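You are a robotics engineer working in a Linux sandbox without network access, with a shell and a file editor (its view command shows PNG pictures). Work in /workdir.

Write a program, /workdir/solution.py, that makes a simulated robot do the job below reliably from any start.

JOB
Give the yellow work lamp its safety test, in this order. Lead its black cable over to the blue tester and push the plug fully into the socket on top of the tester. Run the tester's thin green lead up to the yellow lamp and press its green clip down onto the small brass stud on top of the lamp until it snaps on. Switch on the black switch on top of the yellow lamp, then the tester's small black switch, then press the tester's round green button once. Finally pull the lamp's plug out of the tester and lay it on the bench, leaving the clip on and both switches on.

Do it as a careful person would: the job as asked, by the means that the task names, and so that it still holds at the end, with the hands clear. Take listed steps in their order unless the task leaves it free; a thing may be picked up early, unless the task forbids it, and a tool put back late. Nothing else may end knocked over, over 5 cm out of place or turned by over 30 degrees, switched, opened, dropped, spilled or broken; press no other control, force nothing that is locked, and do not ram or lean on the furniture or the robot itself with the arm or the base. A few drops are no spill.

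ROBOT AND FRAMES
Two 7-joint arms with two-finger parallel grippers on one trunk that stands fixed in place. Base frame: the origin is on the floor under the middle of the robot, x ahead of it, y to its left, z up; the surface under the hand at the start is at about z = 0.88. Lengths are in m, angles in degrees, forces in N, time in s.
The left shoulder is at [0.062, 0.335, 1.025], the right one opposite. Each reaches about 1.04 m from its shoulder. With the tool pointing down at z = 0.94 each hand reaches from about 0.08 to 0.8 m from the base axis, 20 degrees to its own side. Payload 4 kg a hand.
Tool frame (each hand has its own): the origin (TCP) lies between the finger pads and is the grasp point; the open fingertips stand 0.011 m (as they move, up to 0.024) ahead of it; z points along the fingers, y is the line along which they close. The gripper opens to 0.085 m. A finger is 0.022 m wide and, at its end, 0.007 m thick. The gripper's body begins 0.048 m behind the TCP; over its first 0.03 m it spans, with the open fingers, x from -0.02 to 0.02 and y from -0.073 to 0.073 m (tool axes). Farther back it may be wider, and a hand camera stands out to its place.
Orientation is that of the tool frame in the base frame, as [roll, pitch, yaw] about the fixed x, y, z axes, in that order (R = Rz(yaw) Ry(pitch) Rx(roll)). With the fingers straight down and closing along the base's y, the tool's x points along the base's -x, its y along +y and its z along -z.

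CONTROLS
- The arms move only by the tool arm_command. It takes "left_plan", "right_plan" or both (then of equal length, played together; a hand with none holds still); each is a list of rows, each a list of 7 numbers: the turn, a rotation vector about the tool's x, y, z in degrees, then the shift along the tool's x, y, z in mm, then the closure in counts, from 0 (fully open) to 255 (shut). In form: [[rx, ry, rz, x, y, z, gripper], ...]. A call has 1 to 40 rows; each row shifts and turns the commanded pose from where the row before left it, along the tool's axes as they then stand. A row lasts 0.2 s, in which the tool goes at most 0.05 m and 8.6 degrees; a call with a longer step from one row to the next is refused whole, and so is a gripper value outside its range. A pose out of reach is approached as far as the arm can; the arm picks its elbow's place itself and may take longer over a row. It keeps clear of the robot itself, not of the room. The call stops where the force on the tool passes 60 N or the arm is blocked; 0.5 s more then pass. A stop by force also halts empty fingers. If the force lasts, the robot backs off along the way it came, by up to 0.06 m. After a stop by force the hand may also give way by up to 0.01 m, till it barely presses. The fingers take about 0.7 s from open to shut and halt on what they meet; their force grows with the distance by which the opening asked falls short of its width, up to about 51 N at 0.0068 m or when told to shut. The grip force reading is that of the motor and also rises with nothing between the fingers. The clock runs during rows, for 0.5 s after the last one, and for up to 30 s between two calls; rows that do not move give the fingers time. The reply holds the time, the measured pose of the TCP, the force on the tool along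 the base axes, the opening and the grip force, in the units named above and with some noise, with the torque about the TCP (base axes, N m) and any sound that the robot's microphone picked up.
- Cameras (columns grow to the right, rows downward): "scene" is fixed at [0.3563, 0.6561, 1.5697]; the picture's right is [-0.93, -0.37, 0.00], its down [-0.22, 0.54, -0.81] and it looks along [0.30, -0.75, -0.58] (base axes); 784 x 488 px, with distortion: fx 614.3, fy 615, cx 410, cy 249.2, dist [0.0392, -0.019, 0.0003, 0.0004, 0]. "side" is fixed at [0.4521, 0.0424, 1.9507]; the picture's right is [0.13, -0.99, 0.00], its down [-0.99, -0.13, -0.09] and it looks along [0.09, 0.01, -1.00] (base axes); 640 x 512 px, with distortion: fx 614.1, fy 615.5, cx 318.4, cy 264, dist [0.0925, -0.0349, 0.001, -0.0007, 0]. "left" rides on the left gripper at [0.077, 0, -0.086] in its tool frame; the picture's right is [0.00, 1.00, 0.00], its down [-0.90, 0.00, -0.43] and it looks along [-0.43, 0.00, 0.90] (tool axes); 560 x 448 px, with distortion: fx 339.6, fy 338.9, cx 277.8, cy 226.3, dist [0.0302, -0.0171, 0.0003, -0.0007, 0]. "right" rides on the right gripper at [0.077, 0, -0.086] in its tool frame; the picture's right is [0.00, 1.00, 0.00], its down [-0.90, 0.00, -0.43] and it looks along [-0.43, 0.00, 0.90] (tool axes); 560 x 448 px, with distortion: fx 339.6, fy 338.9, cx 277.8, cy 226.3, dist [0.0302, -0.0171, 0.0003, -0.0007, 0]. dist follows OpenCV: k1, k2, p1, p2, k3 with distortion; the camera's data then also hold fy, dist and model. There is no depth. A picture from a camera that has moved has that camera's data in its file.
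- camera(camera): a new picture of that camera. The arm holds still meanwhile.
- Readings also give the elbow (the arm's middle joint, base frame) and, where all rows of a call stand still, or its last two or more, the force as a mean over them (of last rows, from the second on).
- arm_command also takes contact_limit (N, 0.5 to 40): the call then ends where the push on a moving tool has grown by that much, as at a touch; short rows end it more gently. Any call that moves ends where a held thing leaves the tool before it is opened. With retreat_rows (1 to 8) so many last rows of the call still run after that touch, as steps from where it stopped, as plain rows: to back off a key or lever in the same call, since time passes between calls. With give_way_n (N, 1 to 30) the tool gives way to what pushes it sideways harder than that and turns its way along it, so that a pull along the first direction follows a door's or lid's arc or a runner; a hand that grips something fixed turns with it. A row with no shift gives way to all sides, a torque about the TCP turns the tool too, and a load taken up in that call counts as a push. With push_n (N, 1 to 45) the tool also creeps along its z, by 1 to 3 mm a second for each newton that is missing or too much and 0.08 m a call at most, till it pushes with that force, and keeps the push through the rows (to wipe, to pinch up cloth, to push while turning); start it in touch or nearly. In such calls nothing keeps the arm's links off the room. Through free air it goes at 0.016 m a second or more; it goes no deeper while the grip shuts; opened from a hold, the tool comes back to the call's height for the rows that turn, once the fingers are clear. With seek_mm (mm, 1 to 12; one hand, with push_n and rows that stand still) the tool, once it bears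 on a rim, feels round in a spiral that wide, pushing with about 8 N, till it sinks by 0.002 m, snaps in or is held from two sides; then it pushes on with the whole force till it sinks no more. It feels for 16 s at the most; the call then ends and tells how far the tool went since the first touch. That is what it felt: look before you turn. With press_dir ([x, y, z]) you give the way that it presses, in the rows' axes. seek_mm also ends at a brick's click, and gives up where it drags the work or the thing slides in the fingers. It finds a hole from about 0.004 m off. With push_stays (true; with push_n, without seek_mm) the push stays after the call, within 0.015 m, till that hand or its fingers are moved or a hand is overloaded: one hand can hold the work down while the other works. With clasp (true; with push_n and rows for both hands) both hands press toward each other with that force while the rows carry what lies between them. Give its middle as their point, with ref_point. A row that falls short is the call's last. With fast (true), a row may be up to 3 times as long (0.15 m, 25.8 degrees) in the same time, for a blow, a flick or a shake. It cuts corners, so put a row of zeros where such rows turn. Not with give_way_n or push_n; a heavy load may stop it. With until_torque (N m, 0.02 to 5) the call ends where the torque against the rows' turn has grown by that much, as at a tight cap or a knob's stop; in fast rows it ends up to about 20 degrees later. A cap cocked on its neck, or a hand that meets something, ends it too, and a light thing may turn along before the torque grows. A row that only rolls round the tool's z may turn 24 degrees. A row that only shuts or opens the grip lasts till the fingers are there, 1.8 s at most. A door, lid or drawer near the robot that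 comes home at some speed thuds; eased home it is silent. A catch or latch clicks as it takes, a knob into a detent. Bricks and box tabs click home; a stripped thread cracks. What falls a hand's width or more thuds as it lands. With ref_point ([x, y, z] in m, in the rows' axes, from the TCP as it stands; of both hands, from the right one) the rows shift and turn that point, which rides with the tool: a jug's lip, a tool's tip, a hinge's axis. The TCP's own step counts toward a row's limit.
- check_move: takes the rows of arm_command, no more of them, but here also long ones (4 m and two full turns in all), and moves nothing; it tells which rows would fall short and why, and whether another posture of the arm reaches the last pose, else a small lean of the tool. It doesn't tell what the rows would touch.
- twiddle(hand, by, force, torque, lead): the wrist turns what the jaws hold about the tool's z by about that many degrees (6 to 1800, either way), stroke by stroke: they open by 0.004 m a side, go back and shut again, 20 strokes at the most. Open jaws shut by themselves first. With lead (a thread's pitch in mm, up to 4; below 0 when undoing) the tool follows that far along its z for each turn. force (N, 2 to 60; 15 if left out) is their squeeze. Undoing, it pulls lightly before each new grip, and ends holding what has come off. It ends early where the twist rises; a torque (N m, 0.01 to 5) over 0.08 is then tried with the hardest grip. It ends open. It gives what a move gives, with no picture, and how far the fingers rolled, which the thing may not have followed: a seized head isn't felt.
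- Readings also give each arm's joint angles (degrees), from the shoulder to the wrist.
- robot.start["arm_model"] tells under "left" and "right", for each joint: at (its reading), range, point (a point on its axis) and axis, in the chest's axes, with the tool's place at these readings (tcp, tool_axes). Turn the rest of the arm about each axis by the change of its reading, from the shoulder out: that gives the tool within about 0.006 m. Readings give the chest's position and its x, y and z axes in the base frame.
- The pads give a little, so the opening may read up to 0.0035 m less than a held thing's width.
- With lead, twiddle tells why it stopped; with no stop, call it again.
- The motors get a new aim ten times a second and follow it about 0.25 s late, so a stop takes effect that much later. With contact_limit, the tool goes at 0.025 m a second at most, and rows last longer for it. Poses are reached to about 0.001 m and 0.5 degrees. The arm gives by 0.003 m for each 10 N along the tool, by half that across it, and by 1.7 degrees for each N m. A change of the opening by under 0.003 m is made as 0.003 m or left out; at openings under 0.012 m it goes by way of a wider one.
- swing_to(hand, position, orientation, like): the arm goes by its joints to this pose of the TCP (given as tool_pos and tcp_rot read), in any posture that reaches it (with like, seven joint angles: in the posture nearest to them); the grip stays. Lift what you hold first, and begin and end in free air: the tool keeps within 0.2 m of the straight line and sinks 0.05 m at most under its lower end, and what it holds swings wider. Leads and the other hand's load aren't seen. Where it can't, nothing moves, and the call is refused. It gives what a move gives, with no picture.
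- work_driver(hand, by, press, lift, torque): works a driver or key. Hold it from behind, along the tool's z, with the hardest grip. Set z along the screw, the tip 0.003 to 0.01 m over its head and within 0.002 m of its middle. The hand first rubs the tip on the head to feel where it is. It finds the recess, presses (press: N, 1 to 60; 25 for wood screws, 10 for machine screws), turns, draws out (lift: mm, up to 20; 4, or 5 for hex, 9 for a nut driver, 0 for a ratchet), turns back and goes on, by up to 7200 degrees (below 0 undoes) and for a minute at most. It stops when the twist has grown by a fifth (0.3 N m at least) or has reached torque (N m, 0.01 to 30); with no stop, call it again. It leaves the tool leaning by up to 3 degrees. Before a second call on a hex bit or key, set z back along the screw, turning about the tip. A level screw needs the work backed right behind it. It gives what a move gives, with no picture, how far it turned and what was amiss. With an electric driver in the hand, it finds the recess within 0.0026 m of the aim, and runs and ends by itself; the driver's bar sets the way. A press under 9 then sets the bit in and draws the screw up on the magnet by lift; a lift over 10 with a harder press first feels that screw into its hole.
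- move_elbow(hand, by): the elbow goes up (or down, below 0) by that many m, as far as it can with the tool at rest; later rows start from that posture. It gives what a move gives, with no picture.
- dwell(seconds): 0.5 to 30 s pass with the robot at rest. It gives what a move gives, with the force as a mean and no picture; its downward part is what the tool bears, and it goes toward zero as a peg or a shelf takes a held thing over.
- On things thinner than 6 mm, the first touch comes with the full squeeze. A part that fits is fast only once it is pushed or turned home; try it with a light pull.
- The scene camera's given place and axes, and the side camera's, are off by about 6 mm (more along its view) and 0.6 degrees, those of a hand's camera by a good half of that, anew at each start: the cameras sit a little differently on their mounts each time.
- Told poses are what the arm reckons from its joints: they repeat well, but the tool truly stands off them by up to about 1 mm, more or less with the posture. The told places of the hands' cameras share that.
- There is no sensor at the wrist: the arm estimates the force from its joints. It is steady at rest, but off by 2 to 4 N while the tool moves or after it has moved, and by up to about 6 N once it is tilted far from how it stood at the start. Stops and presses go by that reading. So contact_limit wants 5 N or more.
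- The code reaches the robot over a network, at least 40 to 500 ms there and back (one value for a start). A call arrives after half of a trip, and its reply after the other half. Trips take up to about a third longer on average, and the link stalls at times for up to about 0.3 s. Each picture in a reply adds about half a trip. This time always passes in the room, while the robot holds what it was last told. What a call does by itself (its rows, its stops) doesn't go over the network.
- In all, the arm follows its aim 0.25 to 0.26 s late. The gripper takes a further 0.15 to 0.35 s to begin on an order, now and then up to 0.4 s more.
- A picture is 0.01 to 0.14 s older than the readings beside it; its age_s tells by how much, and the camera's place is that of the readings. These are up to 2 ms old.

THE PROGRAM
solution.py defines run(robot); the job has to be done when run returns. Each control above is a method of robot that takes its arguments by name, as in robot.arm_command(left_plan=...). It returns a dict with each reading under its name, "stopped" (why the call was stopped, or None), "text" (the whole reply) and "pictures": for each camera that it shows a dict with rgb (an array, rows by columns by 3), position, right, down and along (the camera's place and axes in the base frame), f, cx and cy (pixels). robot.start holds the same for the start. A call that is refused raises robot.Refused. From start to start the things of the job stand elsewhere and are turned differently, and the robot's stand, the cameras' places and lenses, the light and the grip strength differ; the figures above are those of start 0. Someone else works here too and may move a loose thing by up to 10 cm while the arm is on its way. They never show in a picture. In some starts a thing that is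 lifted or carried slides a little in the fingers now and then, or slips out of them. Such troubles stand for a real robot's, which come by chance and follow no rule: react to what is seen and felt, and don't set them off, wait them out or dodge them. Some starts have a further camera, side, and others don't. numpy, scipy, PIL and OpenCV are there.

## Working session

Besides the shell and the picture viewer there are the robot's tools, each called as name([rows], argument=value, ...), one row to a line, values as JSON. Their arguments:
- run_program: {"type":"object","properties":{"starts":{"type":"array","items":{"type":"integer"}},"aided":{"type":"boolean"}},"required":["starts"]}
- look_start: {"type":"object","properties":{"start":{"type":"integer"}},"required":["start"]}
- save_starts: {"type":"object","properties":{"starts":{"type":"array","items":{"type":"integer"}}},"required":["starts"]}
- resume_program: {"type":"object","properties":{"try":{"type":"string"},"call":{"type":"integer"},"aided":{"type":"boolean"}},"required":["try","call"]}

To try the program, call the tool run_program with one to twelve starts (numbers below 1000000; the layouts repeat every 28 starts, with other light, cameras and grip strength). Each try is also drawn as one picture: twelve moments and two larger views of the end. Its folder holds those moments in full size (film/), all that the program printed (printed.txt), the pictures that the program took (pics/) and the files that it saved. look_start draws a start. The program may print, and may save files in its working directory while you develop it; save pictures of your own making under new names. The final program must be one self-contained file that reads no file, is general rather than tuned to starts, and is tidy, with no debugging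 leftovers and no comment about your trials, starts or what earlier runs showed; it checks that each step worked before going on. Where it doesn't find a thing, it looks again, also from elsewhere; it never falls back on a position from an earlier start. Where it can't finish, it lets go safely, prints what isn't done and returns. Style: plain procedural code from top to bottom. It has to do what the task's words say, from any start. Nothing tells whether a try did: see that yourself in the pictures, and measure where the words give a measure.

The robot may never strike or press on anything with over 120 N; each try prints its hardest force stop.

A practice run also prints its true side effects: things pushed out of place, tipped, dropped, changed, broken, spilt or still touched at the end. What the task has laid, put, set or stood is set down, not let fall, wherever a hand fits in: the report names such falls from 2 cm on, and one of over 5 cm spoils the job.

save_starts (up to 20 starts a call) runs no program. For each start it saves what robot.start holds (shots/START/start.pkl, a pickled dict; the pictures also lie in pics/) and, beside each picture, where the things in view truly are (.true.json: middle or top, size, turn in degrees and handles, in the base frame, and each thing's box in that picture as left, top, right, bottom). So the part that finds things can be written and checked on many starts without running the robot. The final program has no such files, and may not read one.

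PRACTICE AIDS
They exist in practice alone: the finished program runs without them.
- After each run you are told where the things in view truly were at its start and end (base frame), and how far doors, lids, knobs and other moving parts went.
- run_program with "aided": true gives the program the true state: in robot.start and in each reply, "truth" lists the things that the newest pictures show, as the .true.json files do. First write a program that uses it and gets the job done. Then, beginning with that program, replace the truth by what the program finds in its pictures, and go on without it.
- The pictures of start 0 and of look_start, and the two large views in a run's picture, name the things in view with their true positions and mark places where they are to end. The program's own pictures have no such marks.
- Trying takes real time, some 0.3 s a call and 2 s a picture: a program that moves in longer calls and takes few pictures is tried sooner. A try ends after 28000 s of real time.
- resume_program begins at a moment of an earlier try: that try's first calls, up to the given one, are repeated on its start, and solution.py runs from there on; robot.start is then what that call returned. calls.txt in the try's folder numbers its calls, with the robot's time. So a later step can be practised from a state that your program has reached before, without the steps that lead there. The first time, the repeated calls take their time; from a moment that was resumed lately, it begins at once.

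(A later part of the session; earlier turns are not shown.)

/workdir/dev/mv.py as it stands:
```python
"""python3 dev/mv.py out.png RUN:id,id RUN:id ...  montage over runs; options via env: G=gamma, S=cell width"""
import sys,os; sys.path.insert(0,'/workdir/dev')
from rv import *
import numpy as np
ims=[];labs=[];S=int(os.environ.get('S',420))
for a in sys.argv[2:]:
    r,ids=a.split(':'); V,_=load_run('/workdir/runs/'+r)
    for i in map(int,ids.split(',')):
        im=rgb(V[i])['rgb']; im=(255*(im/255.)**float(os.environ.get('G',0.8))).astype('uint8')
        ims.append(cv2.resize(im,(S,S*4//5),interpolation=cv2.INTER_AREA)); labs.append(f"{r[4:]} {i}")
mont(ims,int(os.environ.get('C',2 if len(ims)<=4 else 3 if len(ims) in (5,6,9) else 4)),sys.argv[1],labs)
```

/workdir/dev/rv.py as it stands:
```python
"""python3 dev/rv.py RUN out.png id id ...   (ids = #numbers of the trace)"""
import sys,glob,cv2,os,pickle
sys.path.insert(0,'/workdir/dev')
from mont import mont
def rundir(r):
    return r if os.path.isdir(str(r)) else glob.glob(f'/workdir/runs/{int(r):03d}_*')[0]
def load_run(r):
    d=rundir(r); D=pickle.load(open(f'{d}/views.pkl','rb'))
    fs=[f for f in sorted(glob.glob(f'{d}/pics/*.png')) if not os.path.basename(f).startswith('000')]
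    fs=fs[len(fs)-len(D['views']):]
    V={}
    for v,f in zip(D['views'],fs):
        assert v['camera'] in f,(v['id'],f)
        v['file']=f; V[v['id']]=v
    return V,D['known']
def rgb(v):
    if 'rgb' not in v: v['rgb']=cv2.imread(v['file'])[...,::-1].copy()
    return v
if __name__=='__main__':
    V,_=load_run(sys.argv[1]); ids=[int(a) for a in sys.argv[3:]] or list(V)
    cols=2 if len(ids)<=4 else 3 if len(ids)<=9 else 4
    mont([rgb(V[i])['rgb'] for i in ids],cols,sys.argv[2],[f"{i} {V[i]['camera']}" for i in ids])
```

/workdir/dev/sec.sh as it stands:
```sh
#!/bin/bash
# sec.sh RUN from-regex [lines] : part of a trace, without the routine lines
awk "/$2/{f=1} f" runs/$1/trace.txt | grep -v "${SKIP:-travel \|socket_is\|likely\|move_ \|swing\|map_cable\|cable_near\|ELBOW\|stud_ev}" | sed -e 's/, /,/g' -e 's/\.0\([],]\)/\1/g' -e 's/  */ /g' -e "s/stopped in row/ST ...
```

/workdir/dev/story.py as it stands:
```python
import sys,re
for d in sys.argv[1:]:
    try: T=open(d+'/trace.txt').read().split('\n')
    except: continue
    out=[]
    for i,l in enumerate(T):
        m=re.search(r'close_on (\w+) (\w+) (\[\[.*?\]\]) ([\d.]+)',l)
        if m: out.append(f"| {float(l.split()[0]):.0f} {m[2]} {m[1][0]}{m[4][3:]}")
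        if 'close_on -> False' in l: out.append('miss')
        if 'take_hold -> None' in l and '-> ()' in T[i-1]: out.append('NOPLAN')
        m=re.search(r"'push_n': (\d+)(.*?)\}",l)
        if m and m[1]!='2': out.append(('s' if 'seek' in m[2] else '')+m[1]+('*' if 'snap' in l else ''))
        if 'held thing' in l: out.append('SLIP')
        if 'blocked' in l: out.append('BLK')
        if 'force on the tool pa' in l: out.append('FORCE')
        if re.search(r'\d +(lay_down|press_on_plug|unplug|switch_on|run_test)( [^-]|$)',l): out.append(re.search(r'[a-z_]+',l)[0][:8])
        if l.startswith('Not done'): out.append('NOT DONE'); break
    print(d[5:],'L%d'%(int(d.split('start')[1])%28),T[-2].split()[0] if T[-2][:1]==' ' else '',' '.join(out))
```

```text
truly, at the start (base frame, m): yellow task lamp plug middle [0.788, 0.187, 0.902], turned 7.0 degrees; test outlet on top of the appliance tester middle [0.55, -0.145, 0.958], turned 90.0 degrees; yellow task lamp middle [0.628, 0.284, 0.967], turned 110.0 degrees; yellow task lamp switch middle [0.632, 0.286, 1.06], turned to -0.0 degrees (shut 0.0, open 60.0); appliance tester power switch middle [0.515, 0.015, 0.95], turned to -0.0 degrees (shut 0.0, open 60.0); appliance tester test button middle [0.52, -0.04, 0.944], slid to -0.0 (shut 0.0, open 0.004); voltage pen switch middle [0.367, -0.283, 0.908], turned to -0.0 degrees (shut 0.0, open 60.0); heat gun dial middle [0.455, -0.55, 1.095], turned to 0.0 degrees (shut 0.0, open 120.0); voltage pen middle [0.357, -0.335, 0.891], turned 170.0 degrees; heat gun lead middle [0.712, -0.478, 1.041]; electrician bench second drawer middle [0.476, -0.262, 0.762], slid to 0.0 (shut 0.0, open 0.34); green earth clip middle [0.47, 0.17, 0.897], turned -90.0 degrees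; earth test lead middle [0.409, 0.016, 0.883]; white flex offcut middle [0.332, 0.075, 0.883]; red task lamp switch middle [0.595, 0.48, 1.06], turned to -0.0 degrees (shut 0.0, open 60.0)
truly, at the end (base frame, m): yellow task lamp plug middle [0.744, -0.038, 0.902], turned 169.0 degrees; test outlet on top of the appliance tester middle [0.55, -0.145, 0.958], turned 90.0 degrees; yellow task lamp middle [0.628, 0.284, 0.967], turned 111.0 degrees; yellow task lamp switch middle [0.623, 0.282, 1.06], turned to 60.0 degrees (shut 0.0, open 60.0); appliance tester power switch middle [0.525, 0.015, 0.95], turned to 60.0 degrees (shut 0.0, open 60.0); appliance tester test button middle [0.52, -0.04, 0.944], slid to -0.0 (shut 0.0, open 0.004); heat gun dial middle [0.455, -0.55, 1.095], turned to 0.0 degrees (shut 0.0, open 120.0); green earth clip middle [0.613, 0.321, 1.071], turned -50.0 degrees; red task lamp switch middle [0.595, 0.48, 1.06], turned to -0.0 degrees (shut 0.0, open 60.0); ceiling rose middle [0.71, 0.36, 1.467], turned -89.0 degrees; ceiling rose middle [0.71, 0.26, 1.467], turned -88.0 degrees; ceiling rose middle [0.71, 0.46, 1.467], turned -89.0 degrees; red task lamp middle [0.6, 0.48, 0.967], turned -90.0 degrees; voltage pen switch middle [0.367, -0.283, 0.908], turned to -0.0 degrees (shut 0.0, open 60.0); cross screwdriver middle [0.703, -0.2, 1.465], turned -92.0 degrees; voltage pen middle [0.357, -0.335, 0.891], turned 170.0 degrees
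truly, parts that move: yellow task lamp switch turns from 0 (shut) to 60 (open) degrees: -0 at the start, -0 to 60 on the way, 60 at the end; appliance tester power switch turns from 0 (shut) to 60 (open) degrees: -0 at the start, -0 to 60 on the way, 60 at the end; appliance tester test button slides from 0 (shut) to 4 (open) mm: -0 at the start, -0 to 2.7 on the way, -0 at the end; voltage pen switch turns from 0 (shut) to 60 (open) degrees: -0 at the start, -0 to -0 on the way, -0 at the end; heat gun dial turns from 0 (shut) to 120 (open) degrees: 0 at the start, 0 to 0 on the way, 0 at the end; electrician bench second drawer slides from 0 (shut) to 340 (open) mm: 0 at the start, 0 to 0 on the way, 0 at the end; red task lamp switch turns from 0 (shut) to 60 (open) degrees: -0 at the start, -0 to -0 on the way, -0 at the end; electrician bench first drawer slides from 0 (shut) to 340 (open) mm: 0 at the start, 0 to 0 on the way, 0 at the end
Done: find the tester and the lamp
Done: plug the lamp into the tester
Done: snap the clip onto the stud
Done: switch the lamp on
Done: switch the tester on
Done: press the test button
Done: unplug the lamp and lay the plug on the bench
Not done: see that the clip and both switches are still on

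start 160: the program ran to its end; ended at 332 s after 166 calls; force stops 0; side effects: none; picture: runs/036_start160/film.png
truly, at the start (base frame, m): yellow task lamp plug middle [0.742, 0.139, 0.898], turned -145.0 degrees; test outlet on top of the appliance tester middle [0.55, -0.245, 0.958], turned 90.0 degrees; yellow task lamp middle [0.765, 0.007, 0.967], turned -55.0 degrees; yellow task lamp switch middle [0.761, 0.004, 1.06], turned to -0.0 degrees (shut 0.0, open 60.0); appliance tester power switch middle [0.515, -0.085, 0.95], turned to -0.0 degrees (shut 0.0, open 60.0); appliance tester test button middle [0.52, -0.14, 0.944], slid to -0.0 (shut 0.0, open 0.004); voltage pen switch middle [0.367, -0.383, 0.908], turned to -0.0 degrees (shut 0.0, open 60.0); red task lamp switch middle [0.595, 0.38, 1.06], turned to -0.0 degrees (shut 0.0, open 60.0); voltage pen middle [0.357, -0.435, 0.891], turned 170.0 degrees; red task lamp middle [0.6, 0.38, 0.967], turned -90.0 degrees; heat gun dial middle [0.455, -0.65, 1.095], turned to 0.0 degrees (shut 0.0, open 120.0); earth test lead middle [0.409, -0.084, 0.883]; green earth clip middle [0.47, 0.07, 0.897], turned -90.0 degrees; electrician bench second drawer middle [0.476, -0.362, 0.762], slid to 0.0 (shut 0.0, open 0.34); white flex offcut middle [0.332, -0.025, 0.883]; electrician bench first drawer middle [0.476, 0.159, 0.762], slid to 0.0 (shut 0.0, open 0.34)
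truly, at the end (base frame, m): yellow task lamp plug middle [0.701, -0.127, 0.902], turned -158.0 degrees; test outlet on top of the appliance tester middle [0.55, -0.245, 0.958], turned 90.0 degrees; yellow task lamp middle [0.76, -0.003, 0.967], turned -48.0 degrees; yellow task lamp switch middle [0.764, 0.0, 1.06], turned to 60.0 degrees (shut 0.0, open 60.0); appliance tester power switch middle [0.525, -0.085, 0.95], turned to 60.0 degrees (shut 0.0, open 60.0); appliance tester test button middle [0.52, -0.14, 0.944], slid to -0.0 (shut 0.0, open 0.004); red task lamp switch middle [0.595, 0.38, 1.06], turned to -0.0 degrees (shut 0.0, open 60.0); heat gun dial middle [0.455, -0.65, 1.095], turned to 0.0 degrees (shut 0.0, open 120.0); red task lamp middle [0.6, 0.38, 0.967], turned -90.0 degrees; cross screwdriver middle [0.703, -0.3, 1.465], turned -92.0 degrees; voltage pen switch middle [0.367, -0.383, 0.908], turned to -0.0 degrees (shut 0.0, open 60.0); box of cable clips middle [0.697, -0.492, 1.472], turned -92.0 degrees; voltage pen middle [0.357, -0.435, 0.891], turned 170.0 degrees; ceiling rose middle [0.71, 0.16, 1.467], turned -88.0 degrees; flat screwdriver middle [0.77, -0.3, 1.465], turned -92.0 degrees; heat gun lead middle [0.712, -0.578, 1.041]
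truly, parts that move: yellow task lamp switch turns from 0 (shut) to 60 (open) degrees: -0 at the start, -0 to 60 on the way, 60 at the end; appliance tester power switch turns from 0 (shut) to 60 (open) degrees: -0 at the start, -0 to 60 on the way, 60 at the end; appliance tester test button slides from 0 (shut) to 4 (open) mm: -0 at the start, -0 to 3 on the way, -0 at the end; voltage pen switch turns from 0 (shut) to 60 (open) degrees: -0 at the start, -0 to -0 on the way, -0 at the end; red task lamp switch turns from 0 (shut) to 60 (open) degrees: -0 at the start, -0 to -0 on the way, -0 at the end; heat gun dial turns from 0 (shut) to 120 (open) degrees: 0 at the start, 0 to 0 on the way, 0 at the end; electrician bench second drawer slides from 0 (shut) to 340 (open) mm: 0 at the start, 0 to 0 on the way, 0 at the end; electrician bench first drawer slides from 0 (shut) to 340 (open) mm: 0 at the start, 0 to 0 on the way, 0 at the end
Done: find the tester and the lamp
Done: plug the lamp into the tester
Done: snap the clip onto the stud
Done: switch the lamp on
Done: switch the tester on
Done: press the test button
Done: unplug the lamp and lay the plug on the bench
Done: see that the clip and both switches are still on

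start 164: the program ran to its end; ended at 316 s after 135 calls; force stops 0; side effects: none; picture: runs/036_start164/film.png
truly, at the start (base frame, m): yellow task lamp plug middle [0.875, -0.052, 0.902], turned -24.0 degrees; test outlet on top of the appliance tester middle [0.6, -0.195, 0.958], turned 90.0 degrees; yellow task lamp middle [0.664, 0.236, 0.967], turned 126.0 degrees; yellow task lamp switch middle [0.668, 0.239, 1.06], turned to -0.0 degrees (shut 0.0, open 60.0); appliance tester power switch middle [0.565, -0.035, 0.95], turned to -0.0 degrees (shut 0.0, open 60.0); appliance tester test button middle [0.57, -0.09, 0.944], slid to -0.0 (shut 0.0, open 0.004); voltage pen switch middle [0.417, -0.333, 0.908], turned to -0.0 degrees (shut 0.0, open 60.0); earth test lead middle [0.459, -0.034, 0.883]; white flex offcut middle [0.382, 0.025, 0.883]; green earth clip middle [0.52, 0.12, 0.897], turned -90.0 degrees
truly, at the end (base frame, m): yellow task lamp plug middle [0.748, -0.03, 0.9], turned 38.0 degrees; test outlet on top of the appliance tester middle [0.6, -0.195, 0.958], turned 90.0 degrees; yellow task lamp middle [0.662, 0.236, 0.967], turned 130.0 degrees; yellow task lamp switch middle [0.658, 0.233, 1.06], turned to 60.0 degrees (shut 0.0, open 60.0); appliance tester power switch middle [0.575, -0.035, 0.95], turned to 60.0 degrees (shut 0.0, open 60.0); appliance tester test button middle [0.57, -0.09, 0.944], slid to -0.0 (shut 0.0, open 0.004); green earth clip middle [0.636, 0.267, 1.071], turned -46.0 degrees; heat gun dial middle [0.505, -0.6, 1.095], turned to 0.0 degrees (shut 0.0, open 120.0); red task lamp switch middle [0.645, 0.43, 1.06], turned to -0.0 degrees (shut 0.0, open 60.0); voltage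 pen switch middle [0.417, -0.333, 0.908], turned to -0.0 degrees (shut 0.0, open 60.0); voltage pen middle [0.407, -0.385, 0.891], turned 170.0 degrees; red task lamp middle [0.65, 0.43, 0.967], turned -90.0 degrees; ceiling rose middle [0.76, 0.41, 1.467], turned -89.0 degrees; ceiling rose middle [0.76, 0.31, 1.467], turned -89.0 degrees; cross screwdriver middle [0.753, -0.25, 1.465], turned -92.0 degrees; ceiling rose middle [0.76, 0.21, 1.467], turned -88.0 degrees
truly, parts that move: yellow task lamp switch turns from 0 (shut) to 60 (open) degrees: -0 at the start, -0 to 60 on the way, 60 at the end; appliance tester power switch turns from 0 (shut) to 60 (open) degrees: -0 at the start, -0 to 60 on the way, 60 at the end; appliance tester test button slides from 0 (shut) to 4 (open) mm: -0 at the start, -0 to 2.9 on the way, -0 at the end; voltage pen switch turns from 0 (shut) to 60 (open) degrees: -0 at the start, -0 to -0 on the way, -0 at the end; red task lamp switch turns from 0 (shut) to 60 (open) degrees: -0 at the start, -0 to -0 on the way, -0 at the end; heat gun dial turns from 0 (shut) to 120 (open) degrees: 0 at the start, 0 to 0 on the way, 0 at the end; electrician bench first drawer slides from 0 (shut) to 340 (open) mm: 0 at the start, 0 to 0 on the way, 0 at the end; electrician bench second drawer slides from 0 (shut) to 340 (open) mm: 0 at the start, 0 to 0 on the way, 0 at the end
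Done: find the tester and the lamp
Done: plug the lamp into the tester
Done: snap the clip onto the stud
Done: switch the lamp on
Done: switch the tester on
Done: press the test button
Done: unplug the lamp and lay the plug on the bench
Done: see that the clip and both switches are still on

start 166: the program ran to its end; ended at 306 s after 133 calls; force stops 0; side effects: none; picture: runs/036_start166/film.png
truly, at the start (base frame, m): yellow task lamp plug middle [0.735, 0.128, 0.902], turned -115.0 degrees; test outlet on top of the appliance tester middle [0.55, -0.245, 0.958], turned 90.0 degrees; yellow task lamp middle [0.529, 0.165, 0.967], turned -178.0 degrees; yellow task lamp switch middle [0.529, 0.17, 1.06], turned to -0.0 degrees (shut 0.0, open 60.0); appliance tester power switch middle [0.515, -0.085, 0.95], turned to -0.0 degrees (shut 0.0, open 60.0); appliance tester test button middle [0.52, -0.14, 0.944], slid to -0.0 (shut 0.0, open 0.004); voltage pen switch middle [0.367, -0.383, 0.908], turned to -0.0 degrees (shut 0.0, open 60.0); voltage pen middle [0.357, -0.435, 0.891], turned 170.0 degrees; earth test lead middle [0.409, -0.084, 0.883]; electrician bench second drawer middle [0.476, -0.362, 0.762], slid to 0.0 (shut 0.0, open 0.34); red task lamp switch middle [0.595, 0.38, 1.06], turned to -0.0 degrees (shut 0.0, open 60.0); white flex offcut middle [0.332, -0.025, 0.883]; ceiling rose middle [0.71, 0.16, 1.467], turned -88.0 degrees; green earth clip middle [0.47, 0.07, 0.897], turned -90.0 degrees; heat gun lead middle [0.712, -0.578, 1.041]; yellow task lamp lead middle [0.597, 0.133, 0.936]
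truly, at the end (base frame, m): yellow task lamp plug middle [0.7, -0.076, 0.902], turned 153.0 degrees; test outlet on top of the appliance tester middle [0.55, -0.245, 0.958], turned 90.0 degrees; yellow task lamp middle [0.529, 0.165, 0.967], turned -177.0 degrees; yellow task lamp switch middle [0.529, 0.16, 1.06], turned to 60.0 degrees (shut 0.0, open 60.0); appliance tester power switch middle [0.525, -0.085, 0.95], turned to 60.0 degrees (shut 0.0, open 60.0); appliance tester test button middle [0.52, -0.14, 0.944], slid to -0.0 (shut 0.0, open 0.004); red task lamp switch middle [0.595, 0.38, 1.06], turned to -0.0 degrees (shut 0.0, open 60.0); green earth clip middle [0.489, 0.164, 1.071], turned -31.0 degrees; cross screwdriver middle [0.703, -0.3, 1.465], turned -92.0 degrees; red task lamp middle [0.6, 0.38, 0.967], turned -90.0 degrees; voltage pen switch middle [0.367, -0.383, 0.908], turned to -0.0 degrees (shut 0.0, open 60.0); box of cable clips middle [0.697, -0.492, 1.472], turned -92.0 degrees; voltage pen middle [0.357, -0.435, 0.891], turned 170.0 degrees; ceiling rose middle [0.71, 0.16, 1.467], turned -88.0 degrees; flat screwdriver middle [0.77, -0.3, 1.465], turned -92.0 degrees; heat gun lead middle [0.712, -0.578, 1.041]
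truly, parts that move: yellow task lamp switch turns from 0 (shut) to 60 (open) degrees: -0 at the start, -0 to 60 on the way, 60 at the end; appliance tester power switch turns from 0 (shut) to 60 (open) degrees: -0 at the start, -0 to 60 on the way, 60 at the end; appliance tester test button slides from 0 (shut) to 4 (open) mm: -0 at the start, -0 to 3.2 on the way, -0 at the end; voltage pen switch turns from 0 (shut) to 60 (open) degrees: -0 at the start, -0 to -0 on the way, -0 at the end; electrician bench second drawer slides from 0 (shut) to 340 (open) mm: 0 at the start, 0 to 0 on the way, 0 at the end; red task lamp switch turns from 0 (shut) to 60 (open) degrees: -0 at the start, -0 to -0 on the way, -0 at the end; electrician bench first drawer slides from 0 (shut) to 340 (open) mm: 0 at the start, 0 to 0 on the way, 0 at the end
Done: find the tester and the lamp
Done: plug the lamp into the tester
Done: snap the clip onto the stud
Done: switch the lamp on
Done: switch the tester on
Done: press the test button
Done: unplug the lamp and lay the plug on the bench
Done: see that the clip and both switches are still on

start 167: the program ran to its end; ended at 348 s after 148 calls; force stops 0; side effects: none; picture: runs/036_start167/film.png
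truly, at the start (base frame, m): yellow task lamp plug middle [0.865, 0.073, 0.902], turned 24.0 degrees; test outlet on top of the appliance tester middle [0.6, -0.195, 0.958], turned 90.0 degrees; yellow task lamp middle [0.498, 0.218, 0.967], turned 169.0 degrees; yellow task lamp switch middle [0.499, 0.223, 1.06], turned to -0.0 degrees (shut 0.0, open 60.0); appliance tester power switch middle [0.565, -0.035, 0.95], turned to -0.0 degrees (shut 0.0, open 60.0); appliance tester test button middle [0.57, -0.09, 0.944], slid to -0.0 (shut 0.0, open 0.004); voltage pen switch middle [0.417, -0.333, 0.908], turned to -0.0 degrees (shut 0.0, open 60.0); voltage pen middle [0.407, -0.385, 0.891], turned 170.0 degrees; earth test lead middle [0.459, -0.034, 0.883]; electrician bench second drawer middle [0.526, -0.312, 0.762], slid to 0.0 (shut 0.0, open 0.34); white flex offcut middle [0.382, 0.025, 0.883]; green earth clip middle [0.52, 0.12, 0.897], turned -90.0 degrees; heat gun lead middle [0.762, -0.528, 1.041]
truly, at the end (base frame, m): yellow task lamp plug middle [0.773, 0.01, 0.903], turned 58.0 degrees; test outlet on top of the appliance tester middle [0.6, -0.195, 0.958], turned 90.0 degrees; yellow task lamp middle [0.499, 0.218, 0.967], turned 169.0 degrees; yellow task lamp switch middle [0.498, 0.213, 1.06], turned to 60.0 degrees (shut 0.0, open 60.0); appliance tester power switch middle [0.575, -0.035, 0.95], turned to 60.0 degrees (shut 0.0, open 60.0); appliance tester test button middle [0.57, -0.09, 0.944], slid to -0.0 (shut 0.0, open 0.004); green earth clip middle [0.46, 0.226, 1.071], turned -11.0 degrees; heat gun dial middle [0.505, -0.6, 1.095], turned to 0.0 degrees (shut 0.0, open 120.0); red task lamp switch middle [0.645, 0.43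, 1.06], turned to -0.0 degrees (shut 0.0, open 60.0); voltage pen switch middle [0.417, -0.333, 0.908], turned to -0.0 degrees (shut 0.0, open 60.0); voltage pen middle [0.407, -0.385, 0.891], turned 170.0 degrees; red task lamp middle [0.65, 0.43, 0.967], turned -90.0 degrees; box of cable clips middle [0.747, -0.442, 1.472], turned -92.0 degrees; cross screwdriver middle [0.753, -0.25, 1.465], turned -92.0 degrees; ceiling rose middle [0.76, 0.21, 1.467], turned -88.0 degrees; heat gun lead middle [0.762, -0.528, 1.041]
truly, parts that move: yellow task lamp switch turns from 0 (shut) to 60 (open) degrees: -0 at the start, -0 to 60 on the way, 60 at the end; appliance tester power switch turns from 0 (shut) to 60 (open) degrees: -0 at the start, -0 to 60 on the way, 60 at the end; appliance tester test button slides from 0 (shut) to 4 (open) mm: -0 at the start, -0 to 2.5 on the way, -0 at the end; voltage pen switch turns from 0 (shut) to 60 (open) degrees: -0 at the start, -0 to -0 on the way, -0 at the end; electrician bench second drawer slides from 0 (shut) to 340 (open) mm: 0 at the start, 0 to 0 on the way, 0 at the end; red task lamp switch turns from 0 (shut) to 60 (open) degrees: -0 at the start, -0 to -0 on the way, -0 at the end; electrician bench first drawer slides from 0 (shut) to 340 (open) mm: 0 at the start, 0 to 0 on the way, 0 at the end; heat gun dial turns from 0 (shut) to 120 (open) degrees: 0 at the start, 0 to 0 on the way, 0 at the end
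Done: find the tester and the lamp
Done: plug the lamp into the tester
Done: snap the clip onto the stud
Done: switch the lamp on
Done: switch the tester on
Done: press the test button
Done: unplug the lamp and lay the plug on the bench
Done: see that the clip and both switches are still on

start 155: the program ran to its end; ended at 383 s after 186 calls; force stops 0; side effects: none; picture: runs/036_start155/film.png
truly, at the start (base frame, m): yellow task lamp plug middle [0.796, 0.187, 0.902], turned -40.0 degrees; test outlet on top of the appliance tester middle [0.6, -0.245, 0.958], turned 90.0 degrees; yellow task lamp middle [0.718, 0.075, 0.967], turned 167.0 degrees; yellow task lamp switch middle [0.719, 0.08, 1.06], turned to -0.0 degrees (shut 0.0, open 60.0); appliance tester power switch middle [0.565, -0.085, 0.95], turned to -0.0 degrees (shut 0.0, open 60.0); appliance tester test button middle [0.57, -0.14, 0.944], slid to -0.0 (shut 0.0, open 0.004); red task lamp switch middle [0.645, 0.38, 1.06], turned to -0.0 degrees (shut 0.0, open 60.0); red task lamp middle [0.65, 0.38, 0.967], turned -90.0 degrees; green earth clip middle [0.52, 0.07, 0.897], turned -90.0 degrees; earth test lead middle [0.459, -0.084, 0.883]; white flex offcut middle [0.382, -0.025, 0.883]; voltage pen switch middle [0.417, -0.383, 0.908], turned to -0.0 degrees (shut 0.0, open 60.0); electrician bench first drawer middle [0.526, 0.159, 0.762], slid to 0.0 (shut 0.0, open 0.34)
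truly, at the end (base frame, m): yellow task lamp plug middle [0.802, -0.128, 0.902], turned 101.0 degrees; test outlet on top of the appliance tester middle [0.6, -0.245, 0.958], turned 90.0 degrees; yellow task lamp middle [0.691, 0.05, 0.967], turned -161.0 degrees; yellow task lamp switch middle [0.692, 0.045, 1.06], turned to 60.0 degrees (shut 0.0, open 60.0); appliance tester power switch middle [0.575, -0.085, 0.95], turned to 60.0 degrees (shut 0.0, open 60.0); appliance tester test button middle [0.57, -0.14, 0.944], slid to -0.0 (shut 0.0, open 0.004); red task lamp switch middle [0.645, 0.38, 1.06], turned to -0.0 degrees (shut 0.0, open 60.0); heat gun dial middle [0.505, -0.65, 1.095], turned to 0.0 degrees (shut 0.0, open 120.0); voltage pen switch middle [0.417, -0.383, 0.908], turned to -0.0 degrees (shut 0.0, open 60.0); red task lamp middle [0.65, 0.38, 0.967], turned -90.0 degrees; voltage pen middle [0.407, -0.435, 0.891], turned 170.0 degrees; ceiling rose middle [0.76, 0.26, 1.467], turned -89.0 degrees; ceiling rose middle [0.76, 0.16, 1.467], turned -88.0 degrees; green earth clip middle [0.653, 0.037, 1.071], turned -69.0 degrees
truly, parts that move: yellow task lamp switch turns from 0 (shut) to 60 (open) degrees: -0 at the start, -0 to 60 on the way, 60 at the end; appliance tester power switch turns from 0 (shut) to 60 (open) degrees: -0 at the start, -0 to 60 on the way, 60 at the end; appliance tester test button slides from 0 (shut) to 4 (open) mm: -0 at the start, -0 to 3.4 on the way, -0 at the end; red task lamp switch turns from 0 (shut) to 60 (open) degrees: -0 at the start, -0 to -0 on the way, -0 at the end; voltage pen switch turns from 0 (shut) to 60 (open) degrees: -0 at the start, -0 to -0 on the way, -0 at the end; electrician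 bench first drawer slides from 0 (shut) to 340 (open) mm: 0 at the start, 0 to 0 on the way, 0 at the end; heat gun dial turns from 0 (shut) to 120 (open) degrees: 0 at the start, 0 to 0 on the way, 0 at the end; electrician bench second drawer slides from 0 (shut) to 340 (open) mm: 0 at the start, 0 to 0 on the way, 0 at the end
Done: find the tester and the lamp
Done: plug the lamp into the tester
Done: snap the clip onto the stud
Done: switch the lamp on
Done: switch the tester on
Done: press the test button
Done: unplug the lamp and lay the plug on the bench
Done: see that the clip and both switches are still on

start 151: the program ran to its end; ended at 280 s after 138 calls; force stops 0; side effects: none; picture: runs/036_start151/film.png
truly, at the start (base frame, m): yellow task lamp plug middle [0.918, -0.083, 0.902], turned -173.0 degrees; test outlet on top of the appliance tester middle [0.65, -0.245, 0.958], turned 90.0 degrees; yellow task lamp middle [0.882, 0.081, 0.967], turned 83.0 degrees; yellow task lamp switch middle [0.887, 0.08, 1.06], turned to -0.0 degrees (shut 0.0, open 60.0); appliance tester power switch middle [0.615, -0.085, 0.95], turned to -0.0 degrees (shut 0.0, open 60.0); appliance tester test button middle [0.62, -0.14, 0.944], slid to -0.0 (shut 0.0, open 0.004); red task lamp switch middle [0.695, 0.38, 1.06], turned to -0.0 degrees (shut 0.0, open 60.0); red task lamp middle [0.7, 0.38, 0.967], turned -90.0 degrees; green earth clip middle [0.57, 0.07, 0.897], turned -90.0 degrees; white flex offcut middle [0.432, -0.025, 0.883]; voltage pen switch middle [0.467, -0.383, 0.908], turned to -0.0 degrees (shut 0.0, open 60.0); earth test lead middle [0.509, -0.084, 0.883]
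truly, at the end (base frame, m): yellow task lamp plug middle [0.893, -0.063, 0.899], turned -64.0 degrees; test outlet on top of the appliance tester middle [0.65, -0.245, 0.958], turned 90.0 degrees; yellow task lamp middle [0.881, 0.08, 0.967], turned 96.0 degrees; yellow task lamp switch middle [0.876, 0.08, 1.06], turned to 59.9 degrees (shut 0.0, open 60.0); appliance tester power switch middle [0.625, -0.085, 0.95], turned to 60.0 degrees (shut 0.0, open 60.0); appliance tester test button middle [0.62, -0.14, 0.944], slid to -0.0 (shut 0.0, open 0.004); red task lamp switch middle [0.695, 0.38, 1.06], turned to -0.0 degrees (shut 0.0, open 60.0); heat gun dial middle [0.555, -0.65, 1.095], turned to 0.0 degrees (shut 0.0, open 120.0); voltage pen switch middle [0.467, -0.383, 0.908], turned to -0.0 degrees (shut 0.0, open 60.0); voltage pen middle [0.457, -0.435, 0.891], turned 170.0 degrees; red task lamp middle [0.7, 0.38, 0.967], turned -90.0 degrees; cross screwdriver middle [0.803, -0.3, 1.465], turned -92.0 degrees; ceiling rose middle [0.81, 0.36, 1.467], turned -89.0 degrees; ceiling rose middle [0.81, 0.26, 1.467], turned -89.0 degrees
truly, parts that move: yellow task lamp switch turns from 0 (shut) to 60 (open) degrees: -0 at the start, -0 to 59.9 on the way, 59.9 at the end; appliance tester power switch turns from 0 (shut) to 60 (open) degrees: -0 at the start, -0 to 60 on the way, 60 at the end; appliance tester test button slides from 0 (shut) to 4 (open) mm: -0 at the start, -0 to 3.5 on the way, -0 at the end; red task lamp switch turns from 0 (shut) to 60 (open) degrees: -0 at the start, -0 to -0 on the way, -0 at the end; voltage pen switch turns from 0 (shut) to 60 (open) degrees: -0 at the start, -0 to -0 on the way, -0 at the end; heat gun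 dial turns from 0 (shut) to 120 (open) degrees: 0 at the start, 0 to 0 on the way, 0 at the end; electrician bench second drawer slides from 0 (shut) to 340 (open) mm: 0 at the start, 0 to 0 on the way, 0 at the end; electrician bench first drawer slides from 0 (shut) to 340 (open) mm: 0 at the start, 0 to 0 on the way, 0 at the end
Done: find the tester and the lamp
Done: plug the lamp into the tester
Done: snap the clip onto the stud
Done: switch the lamp on
Done: switch the tester on
Done: press the test button
Done: unplug the lamp and lay the plug on the bench
Done: see that the clip and both switches are still on

start 144: the program ran to its end; ended at 386 s after 166 calls; force stops 0; side effects: none; picture: runs/036_start144/film.png
truly, at the start (base frame, m): yellow task lamp plug middle [0.752, 0.047, 0.902], turned 173.0 degrees; test outlet on top of the appliance tester middle [0.55, -0.145, 0.958], turned 90.0 degrees; yellow task lamp middle [0.614, 0.165, 0.967], turned -173.0 degrees; yellow task lamp switch middle [0.613, 0.17, 1.06], turned to -0.0 degrees (shut 0.0, open 60.0); appliance tester power switch middle [0.515, 0.015, 0.95], turned to -0.0 degrees (shut 0.0, open 60.0); appliance tester test button middle [0.52, -0.04, 0.944], slid to -0.0 (shut 0.0, open 0.004); voltage pen switch middle [0.367, -0.283, 0.908], turned to -0.0 degrees (shut 0.0, open 60.0); voltage pen middle [0.357, -0.335, 0.891], turned 170.0 degrees; heat gun lead middle [0.712, -0.478, 1.041]; electrician bench second drawer middle [0.476, -0.262, 0.762], slid to 0.0 (shut 0.0, open 0.34); green earth clip middle [0.47, 0.17, 0.897], turned -90.0 degrees; white flex offcut middle [0.332, 0.075, 0.883]; earth test lead middle [0.409, 0.016,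 0.883]; red task lamp switch middle [0.595, 0.48, 1.06], turned to -0.0 degrees (shut 0.0, open 60.0)
truly, at the end (base frame, m): yellow task lamp plug middle [0.677, 0.066, 0.902], turned -142.0 degrees; test outlet on top of the appliance tester middle [0.55, -0.145, 0.958], turned 90.0 degrees; yellow task lamp middle [0.613, 0.164, 0.967], turned -175.0 degrees; yellow task lamp switch middle [0.614, 0.159, 1.06], turned to 60.0 degrees (shut 0.0, open 60.0); appliance tester power switch middle [0.525, 0.015, 0.95], turned to 60.0 degrees (shut 0.0, open 60.0); appliance tester test button middle [0.52, -0.04, 0.944], slid to -0.0 (shut 0.0, open 0.004); heat gun dial middle [0.455, -0.55, 1.095], turned to 0.0 degrees (shut 0.0, open 120.0); red task lamp switch middle [0.595, 0.48, 1.06], turned to -0.0 degrees (shut 0.0, open 60.0); green earth clip middle [0.573, 0.16, 1.071], turned -68.0 degrees; box of cable clips middle [0.697, -0.392, 1.472], turned -92.0 degrees; box of cable clips middle [0.697, -0.485, 1.472], turned -89.0 degrees; red task lamp middle [0.6, 0.48, 0.967], turned -90.0 degrees; voltage pen switch middle [0.367, -0.283, 0.908], turned to -0.0 degrees (shut 0.0, open 60.0); cross screwdriver middle [0.703, -0.2, 1.465], turned -92.0 degrees; voltage pen middle [0.357, -0.335, 0.891], turned 170.0 degrees; heat gun lead middle [0.712, -0.478, 1.041]
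truly, parts that move: yellow task lamp switch turns from 0 (shut) to 60 (open) degrees: -0 at the start, -0 to 60 on the way, 60 at the end; appliance tester power switch turns from 0 (shut) to 60 (open) degrees: -0 at the start, -0 to 60 on the way, 60 at the end; appliance tester test button slides from 0 (shut) to 4 (open) mm: -0 at the start, -0 to 2.6 on the way, -0 at the end; voltage pen switch turns from 0 (shut) to 60 (open) degrees: -0 at the start, -0 to -0 on the way, -0 at the end; electrician bench second drawer slides from 0 (shut) to 340 (open) mm: 0 at the start, 0 to 0 on the way, 0 at the end; red task lamp switch turns from 0 (shut) to 60 (open) degrees: -0 at the start, -0 to -0 on the way, -0 at the end; electrician bench first drawer slides from 0 (shut) to 340 (open) mm: 0 at the start, 0 to 0 on the way, 0 at the end; heat gun dial turns from 0 (shut) to 120 (open) degrees: 0 at the start, 0 to 0 on the way, 0 at the end
Done: find the tester and the lamp
Done: plug the lamp into the tester
Done: snap the clip onto the stud
Done: switch the lamp on
Done: switch the tester on
Done: press the test button
Done: unplug the lamp and lay the plug on the bench
Done: see that the clip and both switches are still on

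start 162: the program ran to its end; ended at 281 s after 135 calls; force stops 0; side effects: none; picture: runs/036_start162/film.png
truly, at the start (base frame, m): yellow task lamp plug middle [0.833, -0.133, 0.902], turned -99.0 degrees; test outlet on top of the appliance tester middle [0.6, -0.195, 0.958], turned 90.0 degrees; yellow task lamp middle [0.846, 0.197, 0.967], turned -6.0 degrees; yellow task lamp switch middle [0.846, 0.192, 1.06], turned to -0.0 degrees (shut 0.0, open 60.0); appliance tester power switch middle [0.565, -0.035, 0.95], turned to -0.0 degrees (shut 0.0, open 60.0); appliance tester test button middle [0.57, -0.09, 0.944], slid to -0.0 (shut 0.0, open 0.004); voltage pen switch middle [0.417, -0.333, 0.908], turned to -0.0 degrees (shut 0.0, open 60.0); voltage pen middle [0.407, -0.385, 0.891], turned 170.0 degrees; red task lamp switch middle [0.645, 0.43, 1.06], turned to -0.0 degrees (shut 0.0, open 60.0); red task lamp middle [0.65, 0.43, 0.967], turned -90.0 degrees; green earth clip middle [0.52, 0.12, 0.897], turned -90.0 degrees; white flex offcut middle [0.382, 0.025, 0.883]; earth test lead middle [0.459, -0.034, 0.883]; electrician bench second drawer middle [0.526, -0.312, 0.762], slid to 0.0 (shut 0.0, open 0.34); electrician bench first drawer middle [0.526, 0.209, 0.762], slid to 0.0 (shut 0.0, open 0.34); heat gun lead middle [0.762, -0.528, 1.041]
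truly, at the end (base frame, m): yellow task lamp plug middle [0.738, -0.028, 0.897], turned -71.0 degrees; test outlet on top of the appliance tester middle [0.6, -0.195, 0.958], turned 90.0 degrees; yellow task lamp middle [0.846, 0.197, 0.967], turned -6.0 degrees; yellow task lamp switch middle [0.846, 0.202, 1.06], turned to 60.0 degrees (shut 0.0, open 60.0); appliance tester power switch middle [0.575, -0.035, 0.95], turned to 60.0 degrees (shut 0.0, open 60.0); appliance tester test button middle [0.57, -0.09, 0.944], slid to -0.0 (shut 0.0, open 0.004); heat gun dial middle [0.505, -0.6, 1.095], turned to 0.0 degrees (shut 0.0, open 120.0); red task lamp switch middle [0.645, 0.43, 1.06], turned to -0.0 degrees (shut 0.0, open 60.0); voltage pen switch middle [0.417, -0.333, 0.908], turned to -0.0 degrees (shut 0.0, open 60.0); voltage pen middle [0.407, -0.385, 0.891], turned 170.0 degrees; red task lamp middle [0.65, 0.43, 0.967], turned -90.0 degrees; ceiling rose middle [0.76, 0.31, 1.467], turned -89.0 degrees; ceiling rose middle [0.76, 0.41, 1.467], turned -89.0 degrees; cross screwdriver middle [0.753, -0.25, 1.465], turned -92.0 degrees; ceiling rose middle [0.76, 0.21, 1.467], turned -88.0 degrees; heat gun lead middle [0.762, -0.528, 1.041]
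truly, parts that move: yellow task lamp switch turns from 0 (shut) to 60 (open) degrees: -0 at the start, -0 to 60 on the way, 60 at the end; appliance tester power switch turns from 0 (shut) to 60 (open) degrees: -0 at the start, -0 to 60 on the way, 60 at the end; appliance tester test button slides from 0 (shut) to 4 (open) mm: -0 at the start, -0 to 3.5 on the way, -0 at the end; voltage pen switch turns from 0 (shut) to 60 (open) degrees: -0 at the start, -0 to -0 on the way, -0 at the end; red task lamp switch turns from 0 (shut) to 60 (open) degrees: -0 at the start, -0 to -0 on the way, -0 at the end; electrician bench second drawer slides from 0 (shut) to 340 (open) mm: 0 at the start, 0 to 0 on the way, 0 at the end; electrician bench first drawer slides from 0 (shut) to 340 (open) mm: 0 at the start, 0 to 0 on the way, 0 at the end; heat gun dial turns from 0 (shut) to 120 (open) degrees: 0 at the start, 0 to 0 on the way, 0 at the end
Done: find the tester and the lamp
Done: plug the lamp into the tester
Done: snap the clip onto the stud
Done: switch the lamp on
Done: switch the tester on
Done: press the test button
Done: unplug the lamp and lay the plug on the bench
Done: see that the clip and both switches are still on
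```

```bash
cd /workdir; cp -r dev/parts dev/parts_036; python3 dev/story.py runs/036*; W=190 dev/sec.sh 036_start159 "take_hold plug" 120 | grep -v " fit \|pose_in" | head -80
```

```text
036_start143 L3 313.3 | 71 plug r36 25 45* | 150 clip l22 18 30* switch_o switch_o run_test unplug | 259 plug r36 lay_down
036_start144 L4 385.7 | 69 plug r36 miss | 106 plug l40 25 45* | 180 clip l22 18* switch_o switch_o run_test unplug | 282 plug r36 lay_down
036_start150 L10 362.2 | 64 plug r36 25 45* | 151 clip l22 18* switch_o switch_o run_test unplug | 301 plug r36 lay_down
036_start151 L11 279.5 | 55 plug r40 25 45* | 119 clip l22 18 30* BLK switch_o switch_o run_test unplug | 217 plug r36 lay_down
036_start152 L12 344.9 | 71 plug l36 s15 25 45* | 166 clip l22 18 30* switch_o switch_o run_test unplug | 283 plug r36 lay_down NOT DONE
036_start155 L15 382.8 | 53 plug l10 lay_down | 126 plug r36 s15 25 45 press_on 25* | 237 clip l22 18 30* switch_o switch_o run_test unplug | 331 plug r36 lay_down
036_start159 L19 441.9 | 55 plug l36 miss NOPLAN NOPLAN NOPLAN NOPLAN NOPLAN NOPLAN NOPLAN NOPLAN NOPLAN NOPLAN NOPLAN NOT DONE
036_start160 L20 331.8 | 66 plug r10 miss | 101 plug l40 s15 25 45 BLK press_on 25 45* | 191 clip r22 18 30* switch_o switch_o run_test unplug | 291 plug r36 lay_down
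036_start162 L22 280.9 | 58 plug r36 25 45* | 127 clip l22 18 30* BLK switch_o switch_o run_test unplug | 230 plug r36 lay_down
036_start164 L24 316.3 | 58 plug r40 25* | 134 clip l22 18 30* switch_o switch_o run_test unplug | 239 plug r36 lay_down
036_start166 L26 306.0 | 67 plug r40 25 45* | 154 clip l22 18* switch_o switch_o run_test unplug | 252 plug r36 lay_down
036_start167 L27 348.0 | 63 plug l36 25 45 BLK press_on 25* | 165 clip l22 18 30* switch_o switch_o run_test unplug | 271 plug r36 lay_down
 46.9 take_hold plug (([[548.2,-195.3,989.1] [-0,0,89.9]],0),([[548.2,-195.3,989.1] [0,-0,-90.1]],4))
 46.9 plan_carry plug (([[548.2,-195.3,989.1] [-0,0,89.9]],0),([[548.2,-195.3,989.1] [0,-0,-90.1]],4)) -> ((left,[[0,4.9,13.4] [180,-20,-90]],0.036),(left,[[0,7.8,13.5] [-180,-30,-90]],0.036
 55.4 #25 arm_c L 11 [778.7,244.1,976.1] [-178.3,-11.9,-17.2] F [-0.9,-2.6,-0.2] w 0.0 
 55.4 close_on left plug [[0,4.9,13.4] [180,-20,-90]] 0.036
 55.4 #26 pic left
 55.4 spread_cable left plug [[788.6,242.9,922.9] [-178.3,-12.1,-17.3]] 0.036
 57.7 #27 arm_c L 6 {'contact_limit': 6} [780.9,244.3,958.9] [-178.3,-11.9,-17.2] F [-0.5,-1.6,1.6] w 0.0 ['STOP 6 (left hand): the force on the tool changed ']
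 59.2 #28 arm_c L 1 [781.6,244.1,957.5] [-178.3,-11.8,-17.2] F [-0.2,-2.2,-0.8] w 0.0588 
 59.2 spread_cable -> None
 61.8 #29 arm_c L 9 {'contact_limit': 12} [790.2,239.7,933] [-178.9,-12.5,-17.4] F [-0.3,-2.7,0.8] w 0.0593 ['STOP 9 (left hand): the force on the tool changed ']
 62.6 #30 arm_c L 1 [790.3,239.8,932.8] [-178.8,-12.6,-17.4] F [0.3,-2.5,-0.2] w 0.0588 
 64.4 #31 arm_c L 6 [780.6,241.6,992.4] [-178.8,-12.6,-17.4] F [-0.7,-2.2,0.5] w 0.0588 
 64.4 close_on -> False
 64.4 take_hold -> None cpu 4.2
 64.4 find_loose plug
 66.2 #32 arm_c L 4 [749.2,253.3,1046.9] [-179.9,-20.1,-14.9] F [-0.9,-1.7,2.1] w 0.0847 
 66.2 #33 pic left
 69.0 #34 arm_c L 7 [689.2,214.7,1006.6] [-179.8,-50,14.8] F [1.1,-1.7,1] w 0.0847 
 72.5 #36 pic left
 72.5 best_find plug (v33,v36) [0.792,0.242,0.909] -> ([[795.9,233.8,899.2] [0.6,73,92.5]],0.618) cpu 12.8
 72.5 find_loose -> True cpu 14.3
 72.5 take_hold plug (([[548.2,-195.3,989.1] [-0,0,89.9]],0),([[548.2,-195.3,989.1] [0,-0,-90.1]],4))
 72.5 plan_carry plug (([[548.2,-195.3,989.1] [-0,0,89.9]],0),([[548.2,-195.3,989.1] [0,-0,-90.1]],4)) -> () cpu 2.9
 72.5 take_hold -> None cpu 2.9
 72.5 find_loose plug
 91.8 #37 arm_c L 7 [753.1,233.3,1036.7] [-179.8,-19.8,0] F [-1.5,-0.8,-0.1] w 0.0847 
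 93.3 #39 pic left
 96.2 #40 arm_c L 8 [692.4,206.3,997.5] [-179.8,-50.1,14.6] F [0.8,-2,0.9] w 0.0847 
 97.8 #42 pic left
 97.8 best_find plug (v39,v42) [0.796,0.234,0.899] -> ([[796.2,233.8,898.7] [-2.2,72.6,89.8]],0.604) cpu 10.8
 97.8 find_loose -> True cpu 12.3
 97.8 take_hold plug (([[548.2,-195.3,989.1] [-0,0,89.9]],0),([[548.2,-195.3,989.1] [0,-0,-90.1]],4))
 97.8 plan_carry plug (([[548.2,-195.3,989.1] [-0,0,89.9]],0),([[548.2,-195.3,989.1] [0,-0,-90.1]],4)) -> () cpu 2.9
 97.8 take_hold -> None cpu 2.9
 97.8 find_loose plug
 115.1 #43 arm_c L 7 [753,233.8,1036.7] [-179.9,-19.8,-0.1] F [0.3,-2.7,-1.8] w 0.0847 
 116.8 #45 pic left
 119.6 #46 arm_c L 7 [693.3,205.8,996.7] [179.8,-50.2,15.3] F [-0.8,-3.2,0.5] w 0.0847 
 121.0 #48 pic left
 121.0 best_find plug (v45,v48) [0.796,0.234,0.899] -> ([[796.3,233.5,899.1] [-2,73.2,90.1]],0.602) cpu 11.2
 121.0 find_loose -> True cpu 12.7
 121.0 take_hold plug (([[548.2,-195.3,989.1] [-0,0,89.9]],0),([[548.2,-195.3,989.1] [0,-0,-90.1]],4))
 121.0 plan_carry plug (([[548.2,-195.3,989.1] [-0,0,89.9]],0),([[548.2,-195.3,989.1] [0,-0,-90.1]],4)) -> () cpu 3.0
 121.0 take_hold -> None cpu 3.0
 121.0 find_loose plug
 138.8 #49 arm_c L 7 [752.4,233.1,1037.7] [179.9,-19.8,-0.1] F [0.6,-1.1,-0.7] w 0.0847 
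 138.8 #50 pic left
 141.8 #51 arm_c L 7 [692.9,206,997.3] [180,-50.1,14.9] F [2.3,-1.9,0.4] w 0.0847 
 143.0 #53 pic left
 143.0 best_find plug (v50,v53) [0.796,0.234,0.899] -> ([[796,233.5,899.6] [-2.2,73,89.6]],0.579) cpu 11.3
 159.0 #54 arm_c L 16 [743,325.6,998.2] [-179.9,-49.8,-60] F [1.5,-1.5,-1.2] w 0.0847 
 162.0 #56 pic left
 165.4 #57 arm_c L 10 [770,240.2,998.5] [-179.7,-9.9,-15.3] F [-1.1,-1.1,0.4] w 0.0847 
 165.4 #58 pic left
 165.4 best_find plug (v50,v53,v56..4) [0.796,0.233,0.9] -> ([[796.3,233.7,898] [-3.1,72.5,88.9]],0.526) cpu 7.2
 165.4 find_loose -> True cpu 21.2
 165.4 take_hold plug (([[548.2,-195.3,989.1] [-0,0,89.9]],0),([[548.2,-195.3,989.1] [0,-0,-90.1]],4))
 165.4 plan_carry plug (([[548.2,-195.3,989.1] [-0,0,89.9]],0),([[548.2,-195.3,989.1] [0,-0,-90.1]],4)) -> () cpu 2.9
 165.4 take_hold -> None cpu 2.9
 165.4 find_loose plug
 178.5 #59 arm_c L 4 [754.2,244.6,1036.4] [-179.8,-20.1,-14.9] F [2.5,-1.7,-0.7] w 0.0847 
 178.5 #60 pic left
 181.2 #61 arm_c L 7 [693.3,206.1,995.9] [-180,-50,14.7] F [0.7,-2,0] w 0.0847 
 185.0 #63 pic left
 185.0 best_find plug (v60,v63) [0.796,0.234,0.898] -> ([[796.2,233.6,898.8] [-4.5,73.4,87.6]],0.615) cpu 11.7
 185.0 find_loose -> True cpu 13.2
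 185.0 take_hold plug (([[548.2,-195.3,989.1] [-0,0,89.9]],0),([[548.2,-195.3,989.1] [0,-0,-90.1]],4))
 185.0 plan_carry plug (([[548.2,-195.3,989.1] [-0,0,89.9]],0),([[548.2,-195.3,989.1] [0,-0,-90.1]],4)) -> () cpu 3.0
 185.0 take_hold -> None cpu 3.0
 185.0 find_loose plug
 203.2 #64 arm_c L 7 [753.3,233.3,1037.3] [-179.9,-19.9,-0.1] F [-1.1,-1.2,0.3] w 0.0847 
 203.2 #65 pic left
 206.2 #66 arm_c L 7 [693.3,205.8,997.5] [180,-49.8,14.8] F [2.1,-3.2,-0.2] w 0.0847 
 207.2 #68 pic left
 207.2 best_find plug (v65,v68) [0.796,0.234,0.899] -> ([[795.9,233.5,899.4] [0,72.9,92.1]],0.587) cpu 10.0
 223.8 #69 arm_c L 18 [742.8,326.2,998.3] [-180,-50.2,-60.1] F [-0.4,-1.4,-1.6] w 0.0847 
 226.4 #71 pic left
 229.7 #72 arm_c L 11 [769.8,239.9,999] [180,-9.9,-15] F [-1.2,-0.3,-1.4] w 0.0847 
 229.7 #73 pic left
 229.7 best_find plug (v65,v68,v71..4) [0.796,0.233,0.899] -> ([[796.2,233.7,898] [-3.3,72.5,88.8]],0.560) cpu 7.2
```

```bash
cd /workdir; grep -n "still_set" -A25 runs/036_start152/trace.txt | grep -v travel | cut -c1-200 | tail -24; S=460 C=3 python3 dev/mv.py /tmp/a.png 036_start159:26,33,36,56,58,5
```

```text
296: 321.9  still_set
297- 328.6    #130 arm_c R 16  [419.9, -359.4, 1270.9] [179.7, -34.8, 0.3] q [31, -19, 22, 89, 12, 74, -7] F [0.5, 1.6, 0.0] w 0.0852 
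298- 330.0    #131 move_ R 0  [420.1, -359.4, 1270.9] [179.7, -34.8, 0.2] q [28, -18, 21, 89, 11, 74, -6] F [-0.3, 0.6, -2.6] w 0.0852 
300- 332.7    #132 swing R 0  [420.1, -359.9, 1270.4] [179.7, -34.8, 0.2] q [-6, -16, 2, 88, -4, 73, 8] F [-1.0, 1.6, -0.3] w 0.0852 
301- 336.7    #133 arm_c L 12  [475.8, 9.9, 1119.4] [179.9, -19.6, 0.0] q [35, 19, -16, 74, 21, 75, -52] F [0.2, 0.5, 0.3] w 0.0224 
303- 336.7    #134 pic left
304- 336.7    check_lamp left
305- 341.5      #135 arm_c L 10  [582.0, 283.7, 1163.2] [179.8, -19.7, 0.0] q [1, 15, -8, 71, 4, 75, -8] F [0.2, 0.0, -1.0] w 0.0224 
307- 341.5      #136 pic left
308- 341.5      fit (v136) [[626.4, 284.7, 880.0] [-0.0, -0.0, 110.4]] (8,5,3..4) -> ([[626.7, 284.6, 880.0] [-0.0, -0.0, 110.8]],0.828)
309- 341.5      fit (v136) [[626.4, 284.7, 880.0] [-0.0, -0.0, 110.4]] -> ([[626.7, 284.6, 880.0] [-0.0, -0.0, 110.8]],0.824)
310- 341.5    check_lamp -> v136 cpu 0.5
311- 341.5    fit (v136) [[612.5, 322.0, 1071.0] [0.0, 0.0, -49.5]] (12,8,5..5) -> ([[612.8, 322.0, 1070.7] [-0.3, -0.3, -51.0]],0.798)
312- 341.5    clip_is_on v136 -> True
313- 341.5    fit (v136) [[626.7, 284.6, 1051.0] [30.0, -0.0, 110.8]] (4,2) -> ([[626.7, 284.6, 1051.0] [30.0, -0.0, 110.8]],0.000)
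314- 341.5    fit (v136) [[626.7, 284.6, 1051.0] [-30.0, -0.0, 110.8]] (4,2) -> ([[627.3, 284.7, 1051.0] [-29.5, -0.1, 110.8]],0.991)
315- 341.5    switch_is_on v136 [[626.7, 284.6, 1051.0] [-0.0, -0.0, 110.8]] -> True
316- 341.5    fit (v134) [[519.2, 10.7, 941.1] [30.0, 0.0, -90.0]] (4,2) -> ([[519.2, 10.7, 941.1] [30.0, 0.0, -90.0]],0.000)
317- 341.5    fit (v134) [[519.2, 10.7, 941.1] [-30.0, 0.0, -90.0]] (4,2) -> ([[519.2, 10.7, 941.1] [-30.0, 0.0, -90.0]],0.000)
318- 341.5    switch_is_on v134 [[519.2, 10.7, 941.1] [0.0, 0.0, -90.0]] -> False
319: 341.5  still_set -> False cpu 1.7
320-Not done: see that the clip and both switches are still on
321- 344.9  #137 arm_c L 7  [419.6, 358.6, 1270.0] [179.6, -34.8, 0.3] q [-7, -16, 1, 88, -5, 73, 9] F [-0.1, -0.4, -0.3] w 0.0224 
```

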